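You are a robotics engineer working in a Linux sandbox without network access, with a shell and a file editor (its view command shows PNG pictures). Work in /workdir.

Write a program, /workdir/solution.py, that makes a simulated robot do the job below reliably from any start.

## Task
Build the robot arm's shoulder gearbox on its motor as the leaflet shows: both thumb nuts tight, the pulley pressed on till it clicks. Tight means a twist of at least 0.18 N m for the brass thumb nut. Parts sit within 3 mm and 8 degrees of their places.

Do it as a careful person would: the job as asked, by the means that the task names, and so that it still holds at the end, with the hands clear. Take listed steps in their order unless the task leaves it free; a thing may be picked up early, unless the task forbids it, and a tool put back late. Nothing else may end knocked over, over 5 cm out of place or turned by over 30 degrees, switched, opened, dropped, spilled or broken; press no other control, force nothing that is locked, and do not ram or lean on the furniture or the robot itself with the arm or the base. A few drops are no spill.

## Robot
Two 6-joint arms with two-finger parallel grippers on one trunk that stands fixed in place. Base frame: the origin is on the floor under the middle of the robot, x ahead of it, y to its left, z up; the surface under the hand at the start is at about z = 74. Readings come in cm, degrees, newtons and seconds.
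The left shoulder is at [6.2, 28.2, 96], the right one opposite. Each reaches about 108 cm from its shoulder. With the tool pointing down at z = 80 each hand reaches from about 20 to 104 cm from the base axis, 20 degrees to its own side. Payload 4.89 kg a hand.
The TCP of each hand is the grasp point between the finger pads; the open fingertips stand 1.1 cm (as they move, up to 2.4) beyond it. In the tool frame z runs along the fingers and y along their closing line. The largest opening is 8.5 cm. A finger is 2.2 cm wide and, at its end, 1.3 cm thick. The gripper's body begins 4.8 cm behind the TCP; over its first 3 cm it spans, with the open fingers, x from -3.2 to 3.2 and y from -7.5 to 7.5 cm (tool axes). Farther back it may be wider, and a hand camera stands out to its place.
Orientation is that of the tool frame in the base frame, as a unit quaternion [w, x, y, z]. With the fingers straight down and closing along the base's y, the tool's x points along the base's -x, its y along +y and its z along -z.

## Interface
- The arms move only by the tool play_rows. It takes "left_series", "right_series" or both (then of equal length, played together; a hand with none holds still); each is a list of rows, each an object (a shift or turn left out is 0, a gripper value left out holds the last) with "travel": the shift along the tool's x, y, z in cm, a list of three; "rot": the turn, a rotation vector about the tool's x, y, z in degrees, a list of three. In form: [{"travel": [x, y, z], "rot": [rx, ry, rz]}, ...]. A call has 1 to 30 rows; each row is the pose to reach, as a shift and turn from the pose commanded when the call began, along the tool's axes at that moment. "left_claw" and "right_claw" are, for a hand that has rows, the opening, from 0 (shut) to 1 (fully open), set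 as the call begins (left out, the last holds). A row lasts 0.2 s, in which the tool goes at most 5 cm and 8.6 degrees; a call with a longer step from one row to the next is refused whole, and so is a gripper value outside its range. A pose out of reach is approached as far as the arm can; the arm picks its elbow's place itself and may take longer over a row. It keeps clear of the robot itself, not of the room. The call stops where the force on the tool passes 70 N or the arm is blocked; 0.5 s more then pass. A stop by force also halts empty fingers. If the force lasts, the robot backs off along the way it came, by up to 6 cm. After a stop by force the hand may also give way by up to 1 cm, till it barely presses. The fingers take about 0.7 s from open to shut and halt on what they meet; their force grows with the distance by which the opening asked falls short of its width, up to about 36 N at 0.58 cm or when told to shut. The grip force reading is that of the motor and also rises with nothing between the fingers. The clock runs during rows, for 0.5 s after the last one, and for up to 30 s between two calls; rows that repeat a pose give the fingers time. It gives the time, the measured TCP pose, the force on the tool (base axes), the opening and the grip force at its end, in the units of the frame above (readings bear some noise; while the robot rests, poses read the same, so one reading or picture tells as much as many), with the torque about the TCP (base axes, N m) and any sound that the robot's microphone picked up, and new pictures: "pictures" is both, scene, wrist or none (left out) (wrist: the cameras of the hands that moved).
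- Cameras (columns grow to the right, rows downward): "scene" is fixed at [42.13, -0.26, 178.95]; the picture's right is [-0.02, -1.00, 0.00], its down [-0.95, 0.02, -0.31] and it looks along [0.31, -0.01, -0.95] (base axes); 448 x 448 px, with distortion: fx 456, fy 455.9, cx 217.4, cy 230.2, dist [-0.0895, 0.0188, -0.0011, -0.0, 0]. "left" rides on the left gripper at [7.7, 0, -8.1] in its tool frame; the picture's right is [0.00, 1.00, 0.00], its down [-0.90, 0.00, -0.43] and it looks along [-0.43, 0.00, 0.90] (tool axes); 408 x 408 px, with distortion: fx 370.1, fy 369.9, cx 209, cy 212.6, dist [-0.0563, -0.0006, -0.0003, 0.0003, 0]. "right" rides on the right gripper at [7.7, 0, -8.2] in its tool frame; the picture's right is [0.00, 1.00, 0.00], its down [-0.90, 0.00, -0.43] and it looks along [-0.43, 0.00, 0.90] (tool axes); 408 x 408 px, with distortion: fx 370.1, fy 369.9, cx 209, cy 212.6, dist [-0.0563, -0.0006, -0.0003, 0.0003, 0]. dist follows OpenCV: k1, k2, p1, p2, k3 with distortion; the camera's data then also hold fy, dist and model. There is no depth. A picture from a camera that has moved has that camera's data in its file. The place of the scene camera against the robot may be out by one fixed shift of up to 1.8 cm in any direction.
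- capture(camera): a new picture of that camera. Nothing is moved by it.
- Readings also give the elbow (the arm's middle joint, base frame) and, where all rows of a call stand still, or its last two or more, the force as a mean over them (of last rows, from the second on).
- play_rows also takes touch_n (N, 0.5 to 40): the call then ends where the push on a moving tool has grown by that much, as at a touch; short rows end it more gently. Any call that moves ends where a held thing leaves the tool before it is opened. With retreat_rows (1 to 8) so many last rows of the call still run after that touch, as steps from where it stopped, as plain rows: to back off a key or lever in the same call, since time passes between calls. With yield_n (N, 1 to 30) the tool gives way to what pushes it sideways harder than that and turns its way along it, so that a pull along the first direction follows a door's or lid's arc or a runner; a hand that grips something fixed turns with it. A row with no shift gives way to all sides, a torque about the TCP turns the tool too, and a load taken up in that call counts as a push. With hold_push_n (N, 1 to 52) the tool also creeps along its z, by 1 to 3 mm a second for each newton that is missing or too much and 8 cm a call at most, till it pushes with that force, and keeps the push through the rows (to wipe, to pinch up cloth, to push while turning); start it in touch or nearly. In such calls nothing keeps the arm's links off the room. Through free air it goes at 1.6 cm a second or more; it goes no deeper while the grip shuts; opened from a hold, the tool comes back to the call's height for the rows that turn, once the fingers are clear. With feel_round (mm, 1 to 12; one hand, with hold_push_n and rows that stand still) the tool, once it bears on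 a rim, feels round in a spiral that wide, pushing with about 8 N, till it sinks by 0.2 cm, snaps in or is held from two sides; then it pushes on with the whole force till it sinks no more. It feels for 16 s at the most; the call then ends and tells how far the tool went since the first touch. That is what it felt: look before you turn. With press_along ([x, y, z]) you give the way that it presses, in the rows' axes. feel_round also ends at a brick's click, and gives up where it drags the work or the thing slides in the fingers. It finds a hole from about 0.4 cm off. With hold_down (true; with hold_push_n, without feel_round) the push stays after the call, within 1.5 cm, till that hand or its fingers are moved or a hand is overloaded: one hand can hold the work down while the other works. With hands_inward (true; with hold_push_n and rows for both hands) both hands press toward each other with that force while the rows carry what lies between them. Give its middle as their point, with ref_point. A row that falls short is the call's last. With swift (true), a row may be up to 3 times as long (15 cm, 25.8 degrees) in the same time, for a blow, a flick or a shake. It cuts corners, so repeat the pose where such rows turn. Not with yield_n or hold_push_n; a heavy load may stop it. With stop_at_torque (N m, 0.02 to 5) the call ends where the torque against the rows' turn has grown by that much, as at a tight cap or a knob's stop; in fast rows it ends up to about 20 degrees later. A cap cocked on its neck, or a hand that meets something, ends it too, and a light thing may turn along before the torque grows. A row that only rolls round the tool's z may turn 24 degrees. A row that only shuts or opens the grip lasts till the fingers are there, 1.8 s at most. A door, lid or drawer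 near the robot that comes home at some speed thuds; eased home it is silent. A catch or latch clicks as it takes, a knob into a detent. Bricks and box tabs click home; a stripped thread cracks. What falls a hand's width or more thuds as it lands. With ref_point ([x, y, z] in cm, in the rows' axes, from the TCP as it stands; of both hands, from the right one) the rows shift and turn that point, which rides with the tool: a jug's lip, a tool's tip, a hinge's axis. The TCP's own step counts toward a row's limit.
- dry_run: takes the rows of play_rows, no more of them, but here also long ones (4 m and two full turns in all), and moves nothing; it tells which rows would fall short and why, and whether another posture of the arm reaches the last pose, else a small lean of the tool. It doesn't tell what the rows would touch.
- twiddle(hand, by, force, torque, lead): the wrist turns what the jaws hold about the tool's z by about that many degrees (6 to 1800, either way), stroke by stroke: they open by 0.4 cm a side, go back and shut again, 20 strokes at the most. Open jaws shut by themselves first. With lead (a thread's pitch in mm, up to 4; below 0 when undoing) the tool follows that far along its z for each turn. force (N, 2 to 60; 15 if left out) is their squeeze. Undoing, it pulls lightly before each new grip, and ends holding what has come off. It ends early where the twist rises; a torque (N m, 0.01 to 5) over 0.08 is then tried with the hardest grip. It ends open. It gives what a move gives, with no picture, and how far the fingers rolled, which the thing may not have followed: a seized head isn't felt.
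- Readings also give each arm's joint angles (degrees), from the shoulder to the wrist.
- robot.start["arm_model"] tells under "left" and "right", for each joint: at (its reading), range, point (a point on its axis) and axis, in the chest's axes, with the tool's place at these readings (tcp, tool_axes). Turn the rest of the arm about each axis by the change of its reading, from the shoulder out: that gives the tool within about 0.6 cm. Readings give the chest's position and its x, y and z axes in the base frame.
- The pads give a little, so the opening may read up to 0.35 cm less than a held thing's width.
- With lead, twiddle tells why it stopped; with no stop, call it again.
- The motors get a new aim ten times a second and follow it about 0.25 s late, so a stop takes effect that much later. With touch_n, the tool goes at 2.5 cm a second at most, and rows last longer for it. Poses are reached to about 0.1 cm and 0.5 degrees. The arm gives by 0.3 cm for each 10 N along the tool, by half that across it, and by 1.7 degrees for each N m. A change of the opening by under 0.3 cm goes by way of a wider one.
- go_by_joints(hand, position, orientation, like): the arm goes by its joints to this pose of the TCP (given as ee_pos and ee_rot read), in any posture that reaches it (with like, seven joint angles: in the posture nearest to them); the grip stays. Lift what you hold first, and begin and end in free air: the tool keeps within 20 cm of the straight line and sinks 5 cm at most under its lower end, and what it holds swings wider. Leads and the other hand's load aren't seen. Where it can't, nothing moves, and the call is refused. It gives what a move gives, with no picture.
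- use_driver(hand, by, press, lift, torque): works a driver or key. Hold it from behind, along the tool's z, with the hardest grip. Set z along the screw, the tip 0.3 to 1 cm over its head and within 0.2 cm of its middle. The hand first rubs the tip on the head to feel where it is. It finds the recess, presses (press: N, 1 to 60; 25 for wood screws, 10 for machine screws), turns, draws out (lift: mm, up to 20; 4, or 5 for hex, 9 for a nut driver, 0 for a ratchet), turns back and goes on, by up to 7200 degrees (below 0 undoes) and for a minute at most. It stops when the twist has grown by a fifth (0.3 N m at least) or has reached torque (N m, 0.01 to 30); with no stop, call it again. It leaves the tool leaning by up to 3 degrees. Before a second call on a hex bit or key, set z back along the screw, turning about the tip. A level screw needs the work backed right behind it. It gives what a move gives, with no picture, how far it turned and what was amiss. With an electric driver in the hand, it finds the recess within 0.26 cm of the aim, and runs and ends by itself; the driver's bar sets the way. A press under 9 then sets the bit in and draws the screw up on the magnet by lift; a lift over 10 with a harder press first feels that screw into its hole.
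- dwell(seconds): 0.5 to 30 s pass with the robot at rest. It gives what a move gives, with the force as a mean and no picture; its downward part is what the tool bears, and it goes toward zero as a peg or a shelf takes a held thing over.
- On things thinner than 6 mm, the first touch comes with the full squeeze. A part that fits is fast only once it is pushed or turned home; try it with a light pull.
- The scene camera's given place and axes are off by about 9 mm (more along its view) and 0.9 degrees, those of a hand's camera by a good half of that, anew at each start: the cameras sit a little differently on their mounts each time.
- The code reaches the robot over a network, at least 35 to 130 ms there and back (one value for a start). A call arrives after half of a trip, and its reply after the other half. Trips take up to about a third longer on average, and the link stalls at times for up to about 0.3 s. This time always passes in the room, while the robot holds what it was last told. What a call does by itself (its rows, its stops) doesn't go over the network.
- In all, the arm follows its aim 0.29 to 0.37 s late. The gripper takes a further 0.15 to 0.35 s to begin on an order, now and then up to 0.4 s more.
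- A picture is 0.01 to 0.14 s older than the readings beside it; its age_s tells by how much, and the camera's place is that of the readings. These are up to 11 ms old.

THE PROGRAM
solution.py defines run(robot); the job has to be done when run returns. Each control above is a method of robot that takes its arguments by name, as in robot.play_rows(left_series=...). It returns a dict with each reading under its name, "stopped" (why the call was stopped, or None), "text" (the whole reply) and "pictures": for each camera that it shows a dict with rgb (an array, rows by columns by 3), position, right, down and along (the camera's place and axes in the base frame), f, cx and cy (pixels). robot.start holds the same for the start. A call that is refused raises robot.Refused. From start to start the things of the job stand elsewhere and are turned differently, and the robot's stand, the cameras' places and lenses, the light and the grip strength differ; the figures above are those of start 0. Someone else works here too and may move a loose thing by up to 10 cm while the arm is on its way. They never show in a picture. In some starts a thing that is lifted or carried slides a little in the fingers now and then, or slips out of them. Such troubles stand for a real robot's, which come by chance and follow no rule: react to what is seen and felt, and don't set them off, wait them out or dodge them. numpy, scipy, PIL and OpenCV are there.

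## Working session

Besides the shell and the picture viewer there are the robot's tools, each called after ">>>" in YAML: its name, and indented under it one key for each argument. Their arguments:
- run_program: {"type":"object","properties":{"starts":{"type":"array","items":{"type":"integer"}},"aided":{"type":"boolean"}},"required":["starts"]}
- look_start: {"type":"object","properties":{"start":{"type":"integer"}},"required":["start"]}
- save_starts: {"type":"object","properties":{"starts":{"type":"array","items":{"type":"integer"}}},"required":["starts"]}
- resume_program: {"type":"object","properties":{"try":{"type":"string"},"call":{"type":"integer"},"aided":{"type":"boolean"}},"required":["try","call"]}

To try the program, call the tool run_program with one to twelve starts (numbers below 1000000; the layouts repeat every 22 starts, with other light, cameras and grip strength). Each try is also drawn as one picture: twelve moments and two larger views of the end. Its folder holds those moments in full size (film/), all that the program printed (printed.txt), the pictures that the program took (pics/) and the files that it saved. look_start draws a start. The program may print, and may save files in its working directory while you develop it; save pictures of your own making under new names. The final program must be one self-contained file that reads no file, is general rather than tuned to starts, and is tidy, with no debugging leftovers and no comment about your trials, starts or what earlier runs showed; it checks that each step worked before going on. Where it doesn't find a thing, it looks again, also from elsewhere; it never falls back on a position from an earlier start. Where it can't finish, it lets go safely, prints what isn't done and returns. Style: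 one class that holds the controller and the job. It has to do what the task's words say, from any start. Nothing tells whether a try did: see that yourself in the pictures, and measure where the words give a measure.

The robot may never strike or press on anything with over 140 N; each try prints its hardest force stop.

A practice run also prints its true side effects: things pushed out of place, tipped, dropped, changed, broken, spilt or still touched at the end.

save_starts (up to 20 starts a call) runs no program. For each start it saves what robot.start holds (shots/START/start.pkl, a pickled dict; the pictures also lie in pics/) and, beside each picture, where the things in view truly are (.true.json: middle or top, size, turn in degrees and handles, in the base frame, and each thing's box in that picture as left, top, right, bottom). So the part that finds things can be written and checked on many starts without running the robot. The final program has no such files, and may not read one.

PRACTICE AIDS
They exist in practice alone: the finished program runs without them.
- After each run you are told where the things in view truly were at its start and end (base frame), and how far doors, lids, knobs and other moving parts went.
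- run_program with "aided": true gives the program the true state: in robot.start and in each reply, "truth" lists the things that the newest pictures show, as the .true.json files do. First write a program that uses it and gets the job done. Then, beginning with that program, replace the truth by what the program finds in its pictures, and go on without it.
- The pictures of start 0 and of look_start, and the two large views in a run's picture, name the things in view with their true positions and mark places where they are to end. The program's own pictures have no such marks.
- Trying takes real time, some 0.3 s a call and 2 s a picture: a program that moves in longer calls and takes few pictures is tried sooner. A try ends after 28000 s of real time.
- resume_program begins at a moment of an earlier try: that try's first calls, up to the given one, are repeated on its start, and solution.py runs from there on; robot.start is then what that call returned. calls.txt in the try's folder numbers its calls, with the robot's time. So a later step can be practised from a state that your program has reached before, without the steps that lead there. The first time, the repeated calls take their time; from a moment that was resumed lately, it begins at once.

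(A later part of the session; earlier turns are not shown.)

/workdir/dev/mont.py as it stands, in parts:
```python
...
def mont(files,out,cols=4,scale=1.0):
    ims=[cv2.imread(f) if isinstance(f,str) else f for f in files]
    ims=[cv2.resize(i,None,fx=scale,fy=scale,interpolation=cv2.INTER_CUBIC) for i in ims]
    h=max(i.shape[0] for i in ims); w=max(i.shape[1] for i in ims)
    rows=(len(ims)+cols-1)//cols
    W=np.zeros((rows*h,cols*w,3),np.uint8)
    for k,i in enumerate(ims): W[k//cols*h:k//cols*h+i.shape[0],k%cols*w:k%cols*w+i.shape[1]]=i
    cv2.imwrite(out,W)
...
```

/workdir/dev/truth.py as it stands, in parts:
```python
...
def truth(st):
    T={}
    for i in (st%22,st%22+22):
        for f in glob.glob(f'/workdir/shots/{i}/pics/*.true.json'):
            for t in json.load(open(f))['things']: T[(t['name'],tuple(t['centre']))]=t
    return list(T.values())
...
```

```bash
cd /workdir; ls; ls dev runs; cat dev/a_head.py
```

```text
dev
pics
runs
shots
solution.py
start0
dev:
W0.pkl
a_head.py
b_parts.py
base.py
c_class.py
cal1.py
col.py
collect.py
core.py
det.py
geo.py
geo2.py
geo3.py
mont.py
truth.py
vis.py

runs:
003_start0
004_start0
005_start0
005_start6
006_start0
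007_start0
008_start9
009_start1
009_start15
009_start6
009_start7
"""Builds the shoulder gearbox on its motor, following the leaflet. Units: cm, degrees, N."""
from types import SimpleNamespace as Record

import cv2
import numpy as np
from scipy import ndimage
from scipy.optimize import least_squares
from scipy.spatial.transform import Rotation

HANDS = ("left", "right")
UP = np.array([0.0, 0.0, 1.0])
TABLE_Z = 74.0

# The arm: shoulder-to-wrist length in use, the wrist's offsets, and the last joint's range in use.
ARM_LENGTH, WRIST_SIDE, WRIST_STEP, TOOL_LENGTH, ROLL_RANGE = 80.6, 13.4, 10.0, 24.2, 166.0
FULL_OPENING = 8.5
TOOL_DOWN = np.diag([-1.0, 1.0, -1.0])
CAMERA_PLACE = np.array([7.7, 0.0, -8.1])
CAMERA_AXES = Rotation.from_euler("zy", [90.0, -25.52], degrees=True).as_matrix()

# The motor. Heights count from the top of its plate, angles from the direction of its cam.
PLATE_HEIGHT, CAM_OFFSET, RING_RADIUS, HOLE_RADIUS, STUD_RADIUS = 6.4, 0.3, 3.2, 0.63, 5.8
CAM_TIP, STANDOFF_TOP, STUD_TOP = 1.9, 2.4, 4.3


def turn(axis, degrees):
    return Rotation.from_euler(axis, degrees, degrees=True).as_matrix()


def spin(vector):
    """The rotation matrix of a rotation vector in degrees."""
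    return Rotation.from_rotvec(vector, degrees=True).as_matrix()


def spin_of(matrix):
    return Rotation.from_matrix(matrix).as_rotvec(degrees=True)


def attitude(yaw, lean=0.0):
    """The tool's axes. A negative lean points the fingers away from the camera's side."""
    return turn("z", yaw) @ turn("y", lean) @ TOOL_DOWN


def wrap(angle, period=360.0):
    return (angle + period / 2) % period - period / 2


def polar(radius, angle, z=0.0):
    radius, angle, z = np.broadcast_arrays(radius, np.radians(angle), z)
    return np.stack([radius * np.cos(angle), radius * np.sin(angle), z], -1)


def unit(vector):
    return vector / np.linalg.norm(vector, axis=-1, keepdims=True)


def fingertip(opening):
    """How far the fingertips stand beyond the TCP."""
    return float(np.interp(opening, [0.0, 1.7, 3.46, 5.13, 6.82, 8.5], [2.39, 2.42, 2.33, 2.08, 1.68, 1.1]))


def hand_boxes(opening, inner=None):
    """The hand as boxes (low corner, high corner) in the tool frame; y stands for both sides."""
    half, tip = opening / 2, fingertip(opening)
    gap = half if inner is None else inner / 2
    return np.array([
        [[-1.1, gap, tip - 4.0], [1.1, half + 1.35, fingertip(2 * gap)]],
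        [[-1.5, gap, tip - 6.5], [1.5, half + 3.1, tip - 4.0]],
        [[-1.7, 5.3, -9.5], [1.7, 7.5, -3.2]],
        [[-2.2, 0.0, -10.0], [2.2, 7.5, -4.8]],
        [[-5.7, 0.0, -13.0], [9.8, 2.0, -8.1]],
        [[-5.0, 0.0, -32.0], [5.0, 5.0, -10.0]],
    ])


def circles(centres, radius, count, outward=True):
    """Points on level circles, and their normals."""
    normals = polar(1.0, np.arange(count) * 360.0 / count)
    centres = np.reshape(centres, (-1, 1, 3)).astype(float)
    points = (centres + radius * normals).reshape(-1, 3)
    return points, np.tile(normals if outward else -normals, (len(centres), 1))


def project(view, points):
    """Pixels of points of the base frame."""
    local = (np.asarray(points) - view.position) @ view.axes
    depth = np.maximum(local[..., 2], 0.1)
    x, y = np.clip(local[..., 0] / depth, -1.5, 1.5), np.clip(local[..., 1] / depth, -1.5, 1.5)
    k1, k2, p1, p2, k3 = view.dist
    r = x * x + y * y
    gain = 1 + r * (k1 + r * (k2 + r * k3))
    u = x * gain + 2 * p1 * x * y + p2 * (r + 2 * x * x)
    v = y * gain + p1 * (r + 2 * y * y) + 2 * p2 * x * y
    return np.stack([u, v], -1) * view.focal + view.centre


def sample(image, pixels):
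    return ndimage.map_coordinates(image, [pixels[..., 1], pixels[..., 0]], order=1, mode="nearest")


def find_edges(view, image, points, normals, reach, ridge=False):
    """Near each model point, the pixel where the image falls most steeply along the normal
    (or peaks, for a ridge). Gives the pixels, the normals in the picture and the contrasts."""
    pixels = project(view, points)
    tangent = unit(project(view, points + 0.01 * np.cross(UP, normals)) - pixels)
    across = np.stack([tangent[:, 1], -tangent[:, 0]], -1)
    across *= np.sign(((project(view, points + 0.01 * normals) - pixels) * across).sum(1))[:, None]
    steps = np.arange(-reach - 3, reach + 3.01, 0.25)
    profile = sample(image, pixels[:, None] + steps[None, :, None] * across[:, None])
    if ridge:
        response = -64 * ndimage.gaussian_filter1d(profile, 6, axis=1, order=2, mode="nearest")
    else:
        response = -4 * ndimage.gaussian_filter1d(profile, 3, axis=1, order=1, mode="nearest")
    best, each = response[:, 12:-12].argmax(1) + 12, np.arange(len(points))
    before, peak, after = (response[each, best + k] for k in (-1, 0, 1))
    good = (peak >= before) & (peak >= after) & (peak > 0) & (sample(view.clear, pixels) > 0.99)
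    shift = steps[best] + good * 0.125 * (before - after) / np.minimum(before - 2 * peak + after, -1e-9)
    return pixels + shift[:, None] * across, across, peak * good


def level_grid(centre, half, cell):
    """A square of points on a level plane, indexed by x and y."""
    ticks = np.arange(-round(half / cell), round(half / cell) + 1) * cell
    x, y = np.meshgrid(ticks, ticks, indexing="ij")
    return np.asarray(centre) + np.stack([x, y, 0 * x], -1)
```

```bash
cd /workdir; cat dev/c_class.py
```

```text
class Unfinished(Exception):
    """A step could not be done."""


class GearboxJob:
    """The controller of both arms and the job."""

    def __init__(self, robot):
        self.robot = robot
        self.now = robot.start
        chest = np.array(self.now["chest position"])
        self.shoulder = {h: chest + self.now["arm_model"][h]["point"][0] for h in HANDS}
        self.aim = {h: self.pose(h) for h in HANDS}
        self.mount = {h: np.zeros(6) for h in HANDS}
        self.table_z = TABLE_Z
        self.motor = None

    # ------------------------------------------------------------------ arms

    def pose(self, hand):
        w, x, y, z = self.now[hand + "_ee_rot"]
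        return np.array(self.now[hand + "_ee_pos"]), Rotation.from_quat([x, y, z, w]).as_matrix()

    def opening(self, hand):
        return self.now[hand + "_grip_width"]

    def bearing_of(self, hand, point):
        """The heading of the arm's plane when its wrist is over the point."""
        dx, dy = (point - self.shoulder[hand])[:2]
        side = np.arcsin(WRIST_SIDE / max(np.hypot(dx, dy), 20.0))
        return np.degrees(np.arctan2(dy, dx) + (side if hand == "left" else -side))

    def arm_state(self, hand, position, axes):
        """The shoulder-to-wrist distance and the wrist's roll at a tool pose."""
        wrist = position - TOOL_LENGTH * axes[:, 2]
        normal = polar(1.0, self.bearing_of(hand, wrist) + 90)
        link = unit(np.cross(axes[:, 2], normal))
        span = wrist - WRIST_STEP * link - self.shoulder[hand]
        stretch = np.linalg.norm(span - (span @ normal) * normal)
        return stretch, np.degrees(np.arctan2(link @ axes[:, 1], -link @ axes[:, 0]))

    def reaches(self, hand, position, axes):
        stretch, roll = self.arm_state(hand, position, axes)
        return stretch <= ARM_LENGTH and abs(roll) <= ROLL_RANGE

    def ease(self, hand, position, axes, pivot):
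        """The pose, leant about the pivot just far enough for the arm to reach it."""
        hinge = polar(1.0, self.bearing_of(hand, position) - 90)
        for angle in np.arange(0.0, 50.0, 0.5):
            lean = spin(hinge * angle)
            eased = pivot + lean @ (position - pivot), lean @ axes
            if self.arm_state(hand, *eased)[0] <= ARM_LENGTH:
                break
        return eased

    def play(self, hand, poses, opening=None, **options):
        """Goes through the poses, a row each. Tells whether it got to the last without a stop."""
        for first in range(0, len(poses), 30):
            origin, frame = self.aim[hand]
            part = poses[first:first + 30]
            options[hand + "_series"] = [
                {"travel": (frame.T @ (p - origin)).tolist(), "rot": spin_of(frame.T @ r).tolist()} for p, r in part]
            if opening is not None:
                options[hand + "_claw"] = float(np.clip(opening / FULL_OPENING, 0.0, 1.0))
            self.now = self.robot.play_rows(**options)
            position, axes = self.pose(hand)
            goal, goal_axes = part[-1]
            if self.now["stopped"] and np.linalg.norm(goal - origin) > 0.05:
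                way = unit(goal - origin)
                goal = origin + way * ((position - origin) @ way)
            miss, twist = position - goal, spin_of(axes @ goal_axes.T)
            # The tool jitters about its aim, so the reading corrects the aim only in part.
            trust = 1.0 if np.linalg.norm(miss) > 0.4 or np.linalg.norm(twist) > 2.0 else 0.0 if "touch_n" in options else 0.25
            self.aim[hand] = goal + trust * miss, spin(trust * twist) @ goal_axes
            if self.now["stopped"]:
                return False
        return True

    def angles(self, hand, position, axes):
        """Yaw, lean and side lean of a pose, the yaw counted the way that the wrist can roll."""
        angles = Rotation.from_matrix(axes @ TOOL_DOWN).as_euler("ZYX", degrees=True)
        heading = self.bearing_of(hand, position)
        angles[0] = heading + wrap(angles[0] - heading)
        return angles

    def line(self, hand, position, axes, step, pivot=0.0):
        """Poses along the straight way from the aim, leant where they are out of reach."""
        origin, frame = self.aim[hand]
        first, last = self.angles(hand, origin, frame), self.angles(hand, position, axes)
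        count = max(1, np.ceil(np.linalg.norm(position - origin) / step), np.ceil(np.linalg.norm(last - first) / 7.5))
        while True:
            poses = [(origin, frame)]
            for share in np.arange(1, count + 1) / count:
                r = Rotation.from_euler("ZYX", first + share * (last - first), degrees=True).as_matrix() @ TOOL_DOWN
                p = origin + share * (position - origin)
                poses.append(self.ease(hand, p, r, p + pivot * r[:, 2]))
            if all(np.linalg.norm(q - p) < 4.8 and np.linalg.norm(spin_of(r.T @ s)) < 8.3
                   for (p, r), (q, s) in zip(poses, poses[1:])):
                return poses[1:]
            count = np.ceil(count * 1.3)

    def move(self, hand, position, axes=None, step=4.0, **options):
        axes = self.aim[hand][1] if axes is None else axes
        return self.play(hand, self.line(hand, np.asarray(position, float), axes, step), **options)

    def travel(self, hand, position, axes, height, **options):
        """Goes up to the height, across, and down to the pose."""
        origin, frame = self.aim[hand]
        height = max(height, position[2])
        if origin[2] < height - 0.5:
            self.move(hand, np.r_[origin[:2], height], frame)
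        self.move(hand, np.r_[position[:2], height], axes, **options)
        if position[2] < height:
            self.move(hand, position, axes)

    def park(self, hand):
        home = self.shoulder[hand] + [48.0, 3.0 if hand == "left" else -3.0, 6.0]
        if np.linalg.norm(self.aim[hand][0] - home) > 2.0:
            self.travel(hand, home, attitude(0.0), self.table_z + 18.0)

    # --------------------------------------------------------------- cameras

    def look(self, hand):
        """A picture from the hand's camera, with the tool's pose at that moment."""
        self.now = self.robot.play_rows(**{hand + "_series": [{}]}, pictures="wrist")
        picture = self.now["pictures"][hand]
        told = Rotation.from_matrix(np.array([picture[k] for k in ("right", "down", "along")]).T).as_matrix()
        view = Record(hand=hand, rgb=picture["rgb"].astype(np.float32), dist=picture["dist"],
                      focal=np.array([picture["f"], picture["fy"]]), centre=np.array([picture["cx"], picture["cy"]]),
                      tcp=self.pose(hand)[0], tool=told @ CAMERA_AXES.T, opening=self.opening(hand))
        self.place_camera(view, self.mount[hand])
        self.mask_fingers(view)
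        return view

    @staticmethod
    def place_camera(view, mount):
        view.position = view.tcp + view.tool @ (CAMERA_PLACE + mount[:3])
        view.axes = view.tool @ CAMERA_AXES @ spin(mount[3:])

    @staticmethod
    def mask_fingers(view):
        """Sets view.clear: 1 where the picture shows neither the fingers nor its own border."""
        view.clear = np.zeros(view.rgb.shape[:2], np.float32)
        view.clear[3:-3, 3:-3] = 1.0
        for box in hand_boxes(view.opening)[:2]:
            corners = np.array([[x, y, z] for x in box[:, 0] for y in box[:, 1] for z in box[:, 2]])
            for side in (1, -1):
                pixels = project(view, view.tcp + (corners * [1, side, 1]) @ view.tool.T)
                cv2.fillConvexPoly(view.clear, cv2.convexHull(pixels.round().astype(np.int32)), 0.0)
        view.clear = cv2.erode(view.clear, np.ones((5, 5), np.uint8))

    def facing(self, hand, target, distance, yaw, lean):
        """The tool pose in which the camera faces the target."""
        axes = attitude(yaw, lean)
        position = target - axes @ (CAMERA_PLACE + self.mount[hand][:3] + distance * CAMERA_AXES[:, 2])
        return self.ease(hand, position, axes, target)

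    # ----------------------------------------------------------------- motor

    def on_motor(self, radius=0.0, angle=0.0, z=0.0):
        return self.motor.place + polar(radius, self.motor.yaw + angle, z)

    def spot_motor(self, view, centre, half):
        """The best match for the motor's plate near the centre: score, place and yaw."""
        cell = 0.12
        grid = level_grid(centre, half + 7.0, cell)
        pixels = project(view, grid)
        seen = sample(view.clear, pixels) > 0.99
        red, green, blue = (sample(view.rgb[..., k], pixels) + 8.0 for k in range(3))
        level = np.median(view.rgb.mean(2))
        brass = ndimage.uniform_filter(seen * (np.minimum(red, 1.3 * green) > 1.5 * blue) * 1.0, 7)
        dark = seen * (red + green + blue < 3.2 * level) * (abs(np.log(red / blue)) < 0.3) * 1.0
        distance = np.linalg.norm(level_grid([0, 0, 0], 3.6, cell), axis=2)
        band = ((distance > 1.6) & (distance < 3.6)) * 1.0
        score = np.minimum(brass / 0.5, 1.0) * cv2.filter2D(dark, -1, band / band.sum()) ** 2
        score[np.abs(grid - centre).max(2) > half] = 0.0
        return score.max(), grid[np.unravel_index(score.argmax(), score.shape)]

    def match_plate(self, view, place, yaws, half):
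        """Slides and turns the ring of holes over the picture. Gives contrast, place and yaw."""
        shade = np.log(cv2.GaussianBlur(view.rgb.mean(2), (0, 0), 1.2) + 8.0)
        cell = 0.08
        grid = level_grid(place, half + 4.4, cell)
        plane = sample(shade, project(view, grid))
        distance = np.linalg.norm(level_grid([0, 0, 0], 0.96, cell), axis=2)
        inside, rim = (distance < 0.52) * 1.0, ((distance > 0.72) & (distance < 0.95)) * 1.0
        contrast = np.clip(cv2.filter2D(plane, -1, rim / rim.sum() - inside / inside.sum()), -0.25, 0.25)
        middle, count = len(grid) // 2, round(half / cell)
        best = (-np.inf, None, None)
        for yaw in yaws:
            offsets = np.round(polar(RING_RADIUS / cell, yaw + np.arange(7) * 360 / 7)[:, :2]).astype(int) + middle
            score = np.mean([contrast[i - count:i + count + 1, j - count:j + count + 1] for i, j in offsets], 0)
            score = ndimage.gaussian_filter(score, 1.5)
            if score.max() > best[0]:
                i, j = np.unravel_index(score.argmax(), score.shape)
                best = score.max(), grid[middle - count + i, middle - count + j], yaw
        return best

    def find_motor(self):
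        """Looks over the table for the motor, then from close by for the way that it is turned."""
        for x, y in ((80, 8), (80, -16), (80, 30), (92, 0), (70, 0)):
            hand = "left" if y >= 0 else "right"
            self.park("right" if hand == "left" else "left")
            centre = np.array([x, y, self.table_z + PLATE_HEIGHT])
            self.travel(hand, *self.facing(hand, centre, 40.0, 0.0, 0.0), self.table_z + 22.0, opening=FULL_OPENING)
            score, place = self.spot_motor(self.look(hand), centre, 20.0)
            print("spot", score, place)
            if score < 0.4:
                continue
            hand = min(HANDS, key=lambda h: np.linalg.norm(place - self.shoulder[h]))
            self.park("right" if hand == "left" else "left")
            self.travel(hand, *self.facing(hand, place, 24.0, 0.0, 0.0), self.table_z + 20.0, opening=FULL_OPENING)
            view = self.look(hand)
            contrast, place, yaw = self.match_plate(view, place, np.arange(0.0, 360 / 7, 2.0), 2.5)
            print("plate", contrast, place, yaw)
            if contrast < 0.1:
                continue
            yaws = yaw + np.arange(7) * 360 / 7
            red = cv2.GaussianBlur(view.rgb[..., 0], (0, 0), 2.0)
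            shine = [np.min([sample(red, project(view, place + polar(r, a, np.linspace(2.4, 4.0, 6)))).mean()
                             for r in (STUD_RADIUS, -STUD_RADIUS)]) for a in yaws]
            print("shine", np.round(shine), yaws.round())
            self.motor = Record(place=place, yaw=wrap(yaws[np.argmax(shine)]))
            return hand
        raise Unfinished("the motor was not found")

    def calibrate(self, first):
        """Looks at the motor's holes from many sides, then solves for both camera mounts and the motor."""
        views = []
        for hand in sorted(HANDS, key=lambda h: h != first):
            self.park("right" if hand == "left" else "left")
            heading = self.bearing_of(hand, self.motor.place)
            for distance, yaw, lean in ((26, 0, 0), (20, 0, -25), (20, 70, 0), (20, 140, 0), (22, 60, 18),
                                        (17, 0, 10), (20, -70, 0), (20, -140, 0), (22, -60, -18)):
                position, axes = self.facing(hand, self.motor.place, distance, heading + yaw, lean)
                self.travel(hand, position, axes, self.motor.place[2] + 9.0, opening=FULL_OPENING)
                view = self.look(hand)
                contrast, place, yaw = self.match_plate(view, self.motor.place, self.motor.yaw + np.arange(-3, 4), 2.2)
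                if contrast > 0.1:
                    view.holes = project(view, place + polar(RING_RADIUS, yaw + np.arange(7) * 360 / 7))
                    views.append(view)
                    self.adjust(views, 0)
            if sum(view.hand == hand for view in views) < 5:
                raise Unfinished(f"the {hand} camera could not be calibrated")
        for reach in (3.0, 2.0, 1.5):
            self.adjust(views, reach)
        self.table_z = self.motor.place[2] - PLATE_HEIGHT
        for view in views:
            self.mask_fingers(view)
        return views

    def adjust(self, views, reach):
        """One least-squares fit of mounts and motor: to the holes' middles, or with a reach to their rims."""
        def holes(values):
            return values[12:15] + polar(RING_RADIUS, values[15] + np.arange(7) * 360 / 7)

        def misfit(values):
            rims = circles(holes(values), values[16], 24)[0]
            errors = [values[:12] * 0.3, [(values[14] - TABLE_Z - PLATE_HEIGHT) * 20.0, values[16] - HOLE_RADIUS]]
            for view, (pixels, across, contrast) in zip(views, edges):
                self.place_camera(view, values[:6] if view.hand == "left" else values[6:12])
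                if reach:
                    errors.append(((project(view, rims) - pixels) * across).sum(1) * (contrast > 1.0))
                else:
                    errors.append((project(view, holes(values)) - view.holes).ravel() * 0.5)
            return np.concatenate(errors)

        values = np.r_[self.mount["left"], self.mount["right"], self.motor.place, self.motor.yaw, HOLE_RADIUS]
        model = circles(holes(values), HOLE_RADIUS, 24, outward=False)
        edges = [find_edges(view, view.rgb.mean(2), *model, reach) for view in views]
        values = least_squares(misfit, values, loss="soft_l1", f_scale=0.5, x_scale="jac", ftol=1e-5).x
        self.rms = misfit(values).std()
        self.mount = {"left": values[:6], "right": values[6:12]}
        self.motor = Record(place=values[12:15], yaw=values[15])
```

```bash
cd /workdir; cat dev/b_parts.py; cat dev/collect.py; cat dev/det.py; cat dev/truth.py; cat dev/mont.py
```

```text
def joined(*outlines):
    return tuple(np.concatenate(arrays) for arrays in zip(*outlines))


def lozenge(middle, end, z):
    """The outline of the cover or of the motor's plate: a middle circle tapering to two ends."""
    flank = np.degrees(np.arccos((middle - end) / STUD_RADIUS))
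    share = np.linspace(0.0, 1.0, 8)[1:-1, None]
    points, normals = [], []
    for angle in np.arange(0.0, 360.0, 15.0):
        at_end = abs(wrap(angle, 180.0)) < flank
        centre = [np.sign(np.cos(np.radians(angle))) * STUD_RADIUS * at_end, 0.0, z]
        points.append([centre + polar(end if at_end else middle, angle)])
        normals.append([polar(1.0, angle)])
    for angle in (flank, -flank, 180 + flank, 180 - flank):
        tip = polar(end, angle, z) + [np.sign(np.cos(np.radians(angle))) * STUD_RADIUS, 0.0, 0.0]
        points.append(share * tip + (1 - share) * polar(middle, angle, z))
        normals.append(np.tile(polar(1.0, angle), (len(share), 1)))
    return np.concatenate(points), np.concatenate(normals)


def lobes(z):
    """The outline of the six-lobed disc: a cycloid less the radius of the ring pins."""
    t = np.arange(72) * 5.0
    path = polar(RING_RADIUS, t, z) + polar(CAM_OFFSET, 7 * t)
    normals = unit(polar(RING_RADIUS, t) + polar(7 * CAM_OFFSET, 7 * t))
    return path - 0.68 * normals, normals


def bar(length, width, z):
    """The outline of a rectangle that lies along x."""
    sides = [([x, s * width / 2, z], [0.0, s, 0.0]) for x in np.linspace(-0.42, 0.42, 10) * length for s in (1, -1)]
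    ends = [([s * length / 2, y, z], [s, 0.0, 0.0]) for y in np.linspace(-0.3, 0.3, 6) * width for s in (1, -1)]
    return tuple(np.array(column) for column in zip(*(sides + ends)))


# The loose parts. A part's place is the middle of its foot. The face is what it is matched by and
# the outline what it is measured by; period is the turn that makes it look the same (0: round);
# width is what the fingers close on, grip their height over the foot, across their directions.
PARTS = {
    "cover": Record(count=1, colour="white", radius=7.0, height=1.6, period=180, width=3.4, grip=0.75, across=None,
                    face=joined(lozenge(4.1, 1.2, 0.6), circles([[STUD_RADIUS, 0, 0.6], [-STUD_RADIUS, 0, 0.6]], 0.47, 16, False))),
    "pulley": Record(count=1, colour="white", radius=2.1, height=1.8, period=60, width=4.2, grip=0.2, across=None,
                     face=circles([0, 0, 1.8], 2.1, 48)),
    "disc": Record(count=1, colour="orange", radius=2.8, height=1.2, period=60, width=5.1, grip=0.25, across=30,
                   face=joined(lobes(1.2), circles([0, 0, 1.2], 1.03, 24, False),
                               circles(polar(1.7, np.arange(6) * 60.0, 1.2), 0.52, 12, False))),
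    "rotor": Record(count=1, colour="teal", radius=2.2, height=5.5, period=60, width=1.2, grip=2.4, across=None,
                    face=circles([0, 0, 1.4], 2.2, 48)),
    "nut": Record(count=2, colour="brass", radius=1.4, height=1.4, period=0, width=2.75, grip=0.3, across=None,
                  face=joined(circles([0, 0, 1.4], 1.35, 36), circles([0, 0, 1.4], 0.42, 24, False))),
    "bearing": Record(count=2, colour="red", radius=1.0, height=1.3, period=0, width=2.0, grip=0.3, across=None,
                      face=circles([0, 0, 1.3], 0.81, 36)),
    "pin": Record(count=7, colour="steel", radius=0.6, height=3.4, period=0, width=1.2, grip=2.35, across=None,
                  face=circles([0, 0, 3.36], 0.54, 32)),
    "lying pin": Record(count=0, colour="steel", radius=1.8, height=1.4, period=180, width=3.4, grip=0.6, across=0,
                        face=bar(3.4, 0.95, 0.9)),
}


def ramp(value, zero, one):
    return np.clip((value - zero) / (one - zero), 0.0, 1.0)


def sort_colours(view):
    """Gives the view its colours against the table's: masks for matching, shades for edges."""
    rgb = view.rgb + 4.0
    bluish = (rgb[..., 2] > 1.25 * rgb[..., 0]) & (rgb[..., 2] > rgb[..., 1]) & (view.clear > 0)
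    table = np.median(rgb[bluish], 0) if bluish.sum() > 2000 else np.array([92.0, 120.0, 145.0])
    red, green, blue = np.moveaxis(np.log(cv2.GaussianBlur(rgb, (0, 0), 0.8) / table), -1, 0)
    warm, verdant = red - blue, green - (red + blue) / 2
    grey = ramp(warm, 0.15, 0.35) * ramp(warm, 0.85, 0.7) * ramp(abs(verdant + 0.03), 0.13, 0.08)
    view.masks = {
        "table": ramp(abs(warm), 0.2, 0.12) * ramp(abs(verdant), 0.12, 0.07),
        "steel": grey * ramp(red, -0.35, -0.1),
        "white": grey * ramp(red, 0.15, 0.35),
        "orange": ramp(warm, 1.0, 1.2) * ramp(verdant, 0.02, -0.05),
        "brass": ramp(warm, 1.1, 1.4) * ramp(verdant, 0.12, 0.22),
        "teal": ramp(warm, 0.1, -0.1) * ramp(verdant, 0.12, 0.25),
        "red": ramp(warm, 0.25, 0.45) * ramp(warm, 1.4, 1.1) * ramp(verdant, -0.06, -0.13),
        "wood": ramp(warm, 0.7, 0.85) * ramp(warm, 1.45, 1.25) * ramp(abs(verdant - 0.02), 0.14, 0.09),
    }
    red, green, blue = np.moveaxis(100.0 * rgb / table, -1, 0)
    view.shades = {"steel": red, "white": red, "orange": red - 0.5 * blue, "brass": red - blue,
                   "teal": 1.5 * green - red - 0.5 * blue, "red": 2 * (red - green)}


def stencil(kind, yaw, cell):
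    """A filter that answers 1 where the part's face lies, turned by the yaw."""
    spec = PARTS[kind]
    points, normals = (array @ turn("z", yaw).T for array in spec.face)
    middle = int((spec.radius + 0.9) / cell)
    kernel = np.zeros((2 * middle + 1,) * 2, np.float32)
    taps = ((0.0, 1.0), (-0.48, -0.5), (0.48, -0.5)) if kind == "bearing" else ((-0.22, 1.0), (0.25, -1.0))
    for offset, weight in taps:
        at = (points + offset * normals)[:, :2] / cell + middle
        low, rest = np.floor(at).astype(int), at % 1.0
        for corner in ((0, 0), (0, 1), (1, 0), (1, 1)):
            np.add.at(kernel, tuple((low + corner).T), weight * (1 - abs(rest - corner)).prod(1) / len(points))
    return kernel


def overlay(views, grid, colours):
    """The colours' masks at the grid's points, as a mean over the views that see them, and the views' weight."""
    total, weight = np.zeros((len(colours),) + grid.shape[:2], np.float32), np.zeros(grid.shape[:2], np.float32)
    for view in views:
        u, v = np.moveaxis(project(view, grid).astype(np.float32), -1, 0)
        steep = -unit(grid - view.position)[..., 2]
        seen = cv2.remap(view.clear, u, v, cv2.INTER_NEAREST) * ramp(steep, 0.5, 1.0).astype(np.float32) ** 2
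        weight += seen
        for layer, colour in zip(total, colours):
            layer += seen * cv2.remap(view.masks[colour].astype(np.float32), u, v, cv2.INTER_LINEAR)
    return total / np.maximum(weight, 1e-3), weight


def match(views, kind, grid, cell):
    """How well a part of the kind, standing at each of the grid's points, explains the views; and its yaw."""
    spec = PARTS[kind]
    (mask,), _ = overlay(views, grid + [0.0, 0.0, spec.face[0][0, 2]], [spec.colour])
    yaws = [0.0] if kind in ("pulley", "rotor") or not spec.period else np.arange(0.0, spec.period, 4.0)
    best, best_yaw = np.full(mask.shape, -1.0, np.float32), np.zeros(mask.shape)
    for yaw in yaws:
        score = cv2.filter2D(mask, -1, stencil(kind, yaw, cell), borderType=cv2.BORDER_CONSTANT)
        best_yaw[score > best] = yaw
        best = np.maximum(best, score)
    return best, best_yaw


def hide(view, points):
    """Takes the convex outline of the points out of the view's clear area."""
    pixels = project(view, points).round().astype(np.int32)
    cv2.fillConvexPoly(view.clear, cv2.convexHull(pixels), 0.0)



import pickle, time
def run(robot):
    t0=time.time()
    import builtins
    out=open('out.txt','w')
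    globals()['print']=lambda *a: builtins.print(*a,file=out,flush=True)
    np.set_printoptions(precision=3,suppress=True,linewidth=200)
    tm={'pic':0,'move':0}
    class P:
        start=robot.start
        def play_rows(s,**k):
            t=time.time(); r=robot.play_rows(**k); tm['pic' if 'pictures' in k else 'move']+=time.time()-t; return r
    j=GearboxJob(P()); V=[]; T={}
    look=j.look
    def look2(h):
        v=look(h); V.append(v)
        return v
    j.look=look2
    try:
        h=j.find_motor(); views=j.calibrate(h)
        print(len(views),j.motor,j.mount,j.rms,time.time()-t0)
        n=len(V)
        for h,ys in (('right',(-8,-32)),('left',(38,15))):
            j.park('left' if h=='right' else 'right')
            for x,y in ((74,ys[0]),(74,ys[1]),(95,ys[1]),(95,ys[0])):
                j.travel(h,*j.facing(h,np.array([x,y,74.]),36,0,8),92,opening=8.5); j.look(h)
    finally:
        for v in V: j.place_camera(v,j.mount[v.hand]); j.mask_fingers(v); v.rgb=v.rgb.astype(np.uint8); v.clear=v.clear.astype(np.uint8)
        pickle.dump(dict(V=V,T=list(T.values()),motor=j.motor,mount=j.mount),open('log.pkl','wb'))
        print(t0%10000,time.time()-t0,tm,time.process_time())
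exec(open('a_head.py').read()+open('b_parts.py').read())
from truth import *; import glob,time,sys
np.set_printoptions(precision=2,suppress=True,linewidth=200)
for f in sorted(glob.glob(sys.argv[1])):
    st=int(f.split('start')[1].split('/')[0]); D=load(f); T=truth(st); V=D['V'][-8:]; m=D['motor']; t0=time.time()
    for v in V:
        sort_colours(v)
        Rm=turn('z',m.yaw)
        hide(v,m.place+np.r_[lozenge(4.5,1.3,0)[0],lozenge(4.5,1.3,-2)[0]]@Rm.T)
        for s in (1,-1): hide(v,m.place+circles([[s*5.8,0,0],[s*5.8,0,4.5]],0.9,8)[0]@Rm.T)
    cell=0.15; grid=level_grid([87,4,74],56,cell)[150:-150]
    (tab,),w=overlay(V,grid,['table'])
    print('start',st)
    for k,spec in PARTS.items():
        sc,yaw=match(V,k,grid,cell)
        n=int((spec.radius+1.5)/cell)*2+1
        sc*=ramp(cv2.blur(tab,(n,n)),0.1,0.3)
        out=[]
        for i in range(spec.count+2):
            ij=np.unravel_index(sc.argmax(),sc.shape); p=grid[ij]
            d=min([np.linalg.norm(np.array(t['centre'][:2])-p[:2]) for t in T if t['name'].split()[-1]==k.split()[-1] and (t['tilt']>0)==(k=='lying pin')]+[99])
            out.append('%.2f/%.2f'%(sc[ij],d) if d<1 else '%.2f X(%.0f,%.0f)'%(sc[ij],p[0],p[1])); sc[np.linalg.norm(grid-p,axis=2)<spec.radius*1.6]=0
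        print('  ',k,*out)
    print(time.time()-t0)
import json,glob,pickle
def truth(st):
    T={}
    for i in (st%22,st%22+22):
        for f in glob.glob(f'/workdir/shots/{i}/pics/*.true.json'):
            for t in json.load(open(f))['things']: T[(t['name'],tuple(t['centre']))]=t
    return list(T.values())
def load(path):
    import numpy as np
    D=pickle.load(open(path,'rb'))
    for v in D['V']: v.rgb=v.rgb.astype(np.float32); v.clear=v.clear.astype(np.float32)
    return D
import sys,cv2,numpy as np
def mont(files,out,cols=4,scale=1.0):
    ims=[cv2.imread(f) if isinstance(f,str) else f for f in files]
    ims=[cv2.resize(i,None,fx=scale,fy=scale,interpolation=cv2.INTER_CUBIC) for i in ims]
    h=max(i.shape[0] for i in ims); w=max(i.shape[1] for i in ims)
    rows=(len(ims)+cols-1)//cols
    W=np.zeros((rows*h,cols*w,3),np.uint8)
    for k,i in enumerate(ims): W[k//cols*h:k//cols*h+i.shape[0],k%cols*w:k%cols*w+i.shape[1]]=i
    cv2.imwrite(out,W)
if __name__=='__main__':
    mont(sys.argv[4:],sys.argv[1],int(sys.argv[2]),float(sys.argv[3]))
```

View /workdir/start0/pics/000_scene.png

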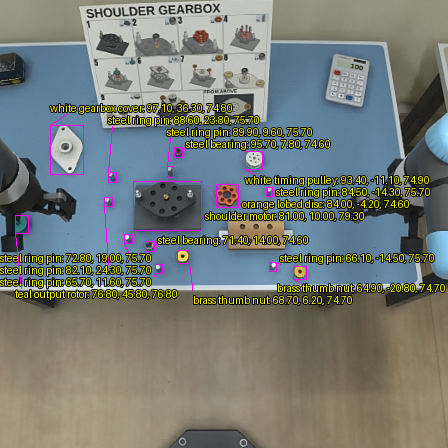

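```bash
cd /workdir/dev; python -c "
from truth import *
for t in truth(0): print(t)
"; ls ../runs/009_start1 ../runs/009_start1/pics | head -60; ls ../pics
```

```text
{'name': 'steel bearing', 'centre': [95.7, 7.8, 74.6], 'size': [2.0, 2.0, 1.3], 'yaw': 27.0, 'tilt': 0, 'foot_top_z': [74.0, 75.3]}
{'name': 'steel bearing', 'centre': [71.4, 14.0, 74.6], 'size': [2.0, 2.0, 1.3], 'yaw': -114.0, 'tilt': 0, 'foot_top_z': [74.0, 75.3], 'box': [33, 152, 55, 172]}
{'name': 'orange lobed disc', 'centre': [84.0, -4.2, 74.6], 'size': [5.1, 5.6, 1.2], 'yaw': 109.0, 'tilt': 0, 'foot_top_z': [74.0, 75.2]}
{'name': 'steel ring pin', 'centre': [72.8, 19.0, 75.7], 'size': [1.2, 1.2, 3.4], 'yaw': -64.0, 'tilt': 0, 'foot_top_z': [74.0, 77.4], 'box': [76, 168, 95, 187]}
{'name': 'steel ring pin', 'centre': [84.5, -14.3, 75.7], 'size': [1.2, 1.2, 3.4], 'yaw': 155.0, 'tilt': 0, 'foot_top_z': [74.0, 77.4]}
{'name': 'steel ring pin', 'centre': [82.1, 24.3, 75.7], 'size': [1.2, 1.2, 3.4], 'yaw': 122.0, 'tilt': 0, 'foot_top_z': [74.0, 77.4], 'box': [131, 237, 145, 259]}
{'name': 'steel ring pin', 'centre': [89.9, 9.6, 75.7], 'size': [1.2, 1.2, 3.4], 'yaw': 145.0, 'tilt': 0, 'foot_top_z': [74.0, 77.4]}
{'name': 'steel ring pin', 'centre': [88.6, 23.8, 75.7], 'size': [1.2, 1.2, 3.4], 'yaw': 51.0, 'tilt': 0, 'foot_top_z': [74.0, 77.4], 'box': [132, 279, 145, 301]}
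{'name': 'steel ring pin', 'centre': [66.1, -14.5, 75.7], 'size': [1.2, 1.2, 3.4], 'yaw': -22.0, 'tilt': 0, 'foot_top_z': [74.0, 77.4]}
{'name': 'steel ring pin', 'centre': [65.7, 11.6, 75.7], 'size': [1.2, 1.2, 3.4], 'yaw': -71.0, 'tilt': 0, 'foot_top_z': [74.0, 77.4], 'box': [-4, 107, 21, 124]}
{'name': 'teal output rotor', 'centre': [76.8, 45.8, 76.8], 'size': [4.4, 4.4, 5.5], 'yaw': 6.0, 'tilt': 0, 'foot_top_z': [74.0, 79.5], 'box': [296, 189, 334, 228]}
{'name': 'white gearbox cover', 'centre': [97.1, 36.3, 74.8], 'size': [14.0, 8.2, 1.6], 'yaw': 15.0, 'tilt': 0, 'foot_top_z': [74.0, 75.6], 'box': [203, 293, 259, 365]}
{'name': 'brass thumb nut', 'centre': [64.9, -20.8, 74.7], 'size': [2.8, 2.8, 1.4], 'yaw': 109.0, 'tilt': 0, 'foot_top_z': [74.0, 75.4]}
{'name': 'brass thumb nut', 'centre': [68.7, 6.2, 74.7], 'size': [2.8, 2.8, 1.4], 'yaw': -94.0, 'tilt': 0, 'foot_top_z': [74.0, 75.4]}
{'name': 'white timing pulley', 'centre': [93.4, -11.1, 74.9], 'size': [4.2, 4.2, 1.8], 'yaw': -168.0, 'tilt': 0, 'foot_top_z': [74.0, 75.8]}
{'name': 'shoulder motor', 'centre': [81.0, 10.0, 79.3], 'size': [16.0, 11.2, 10.7], 'yaw': -90.0, 'tilt': 0, 'foot_top_z': [74.0, 84.7], 'box': [-10, 194, 96, 292]}
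../runs/009_start1:
calls.txt
film
film.png
log.pkl
out.txt
pics
printed.txt
solution.py

../runs/009_start1/pics:
000_left.json
000_left.png
000_right.json
000_right.png
000_scene.json
000_scene.png
004_left.json
004_left.png
009_right.json
009_right.png
013_right.json
013_right.png
017_right.json
017_right.png
020_right.json
020_right.png
023_right.json
023_right.png
027_right.json
027_right.png
030_right.json
030_right.png
034_right.json
034_right.png
037_right.json
037_right.png
040_right.json
040_right.png
046_left.json
046_left.png
049_left.json
049_left.png
053_left.json
053_left.png
056_left.json
056_left.png
059_left.json
059_left.png
063_left.json
063_left.png
067_left.json
067_left.png
070_left.json
070_left.png
074_left.json
074_left.png
079_right.json
079_right.png
082_right.json
```

```bash
cd /workdir; ls pics pics/* | head -40; ls runs/00[3-7]*/pics | grep png | tr '\n' ' '; python - <<'E'
import sys; sys.path.insert(0,'dev')
from mont import mont; import glob
f=sorted(glob.glob('runs/009_start1/pics/*.png'))[-8:]
mont(f,'/tmp/m.png',4,1.0)
E
```

```text
pics:
000_left.png 000_right.png 000_scene.png 003_left.png 006_left.png 008_left.png 010_left.png 012_left.png 015_left.png 017_left.png 019_left.png 022_left.png 024_left.png 027_left.png 030_left.png 032_left.png 000_left.png 000_right.png 000_scene.png 003_right.png 005_right.png 008_right.png 011_right.png 014_right.png 017_right.png 019_right.png 023_right.png 025_right.png 029_right.png 031_right.png 035_left.png 037_left.png 040_left.png 043_left.png 046_left.png 049_left.png 053_left.png 055_left.png 058_left.png 000_left.png 000_right.png 000_scene.png 006_left.png 010_left.png 013_left.png 017_left.png 020_left.png 024_left.png 029_left.png 032_left.png 036_left.png 040_left.png 047_right.png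 051_right.png 054_right.png 057_right.png 061_right.png 064_right.png 069_right.png 073_right.png 076_right.png 080_right.png 088_right.png 092_right.png 095_right.png 099_right.png 103_right.png 106_right.png 111_left.png 114_left.png 116_left.png 118_left.png 000_left.png 000_right.png 000_scene.png 006_left.png 010_left.png 013_left.png 017_left.png 020_left.png 024_left.png 029_left.png 033_left.png 036_left.png 041_left.png 048_right.png 052_right.png 055_right.png 059_right.png 062_right.png 066_right.png 071_right.png 075_right.png 078_right.png 082_right.png 090_right.png 094_right.png 097_right.png 101_right.png 105_right.png 108_right.png 113_left.png 116_left.png 118_left.png 120_left.png 000_left.png 000_right.png 000_scene.png 000_left.png 000_right.png 000_scene.png ls: cannot access 'pics/*': No such file or directory
```

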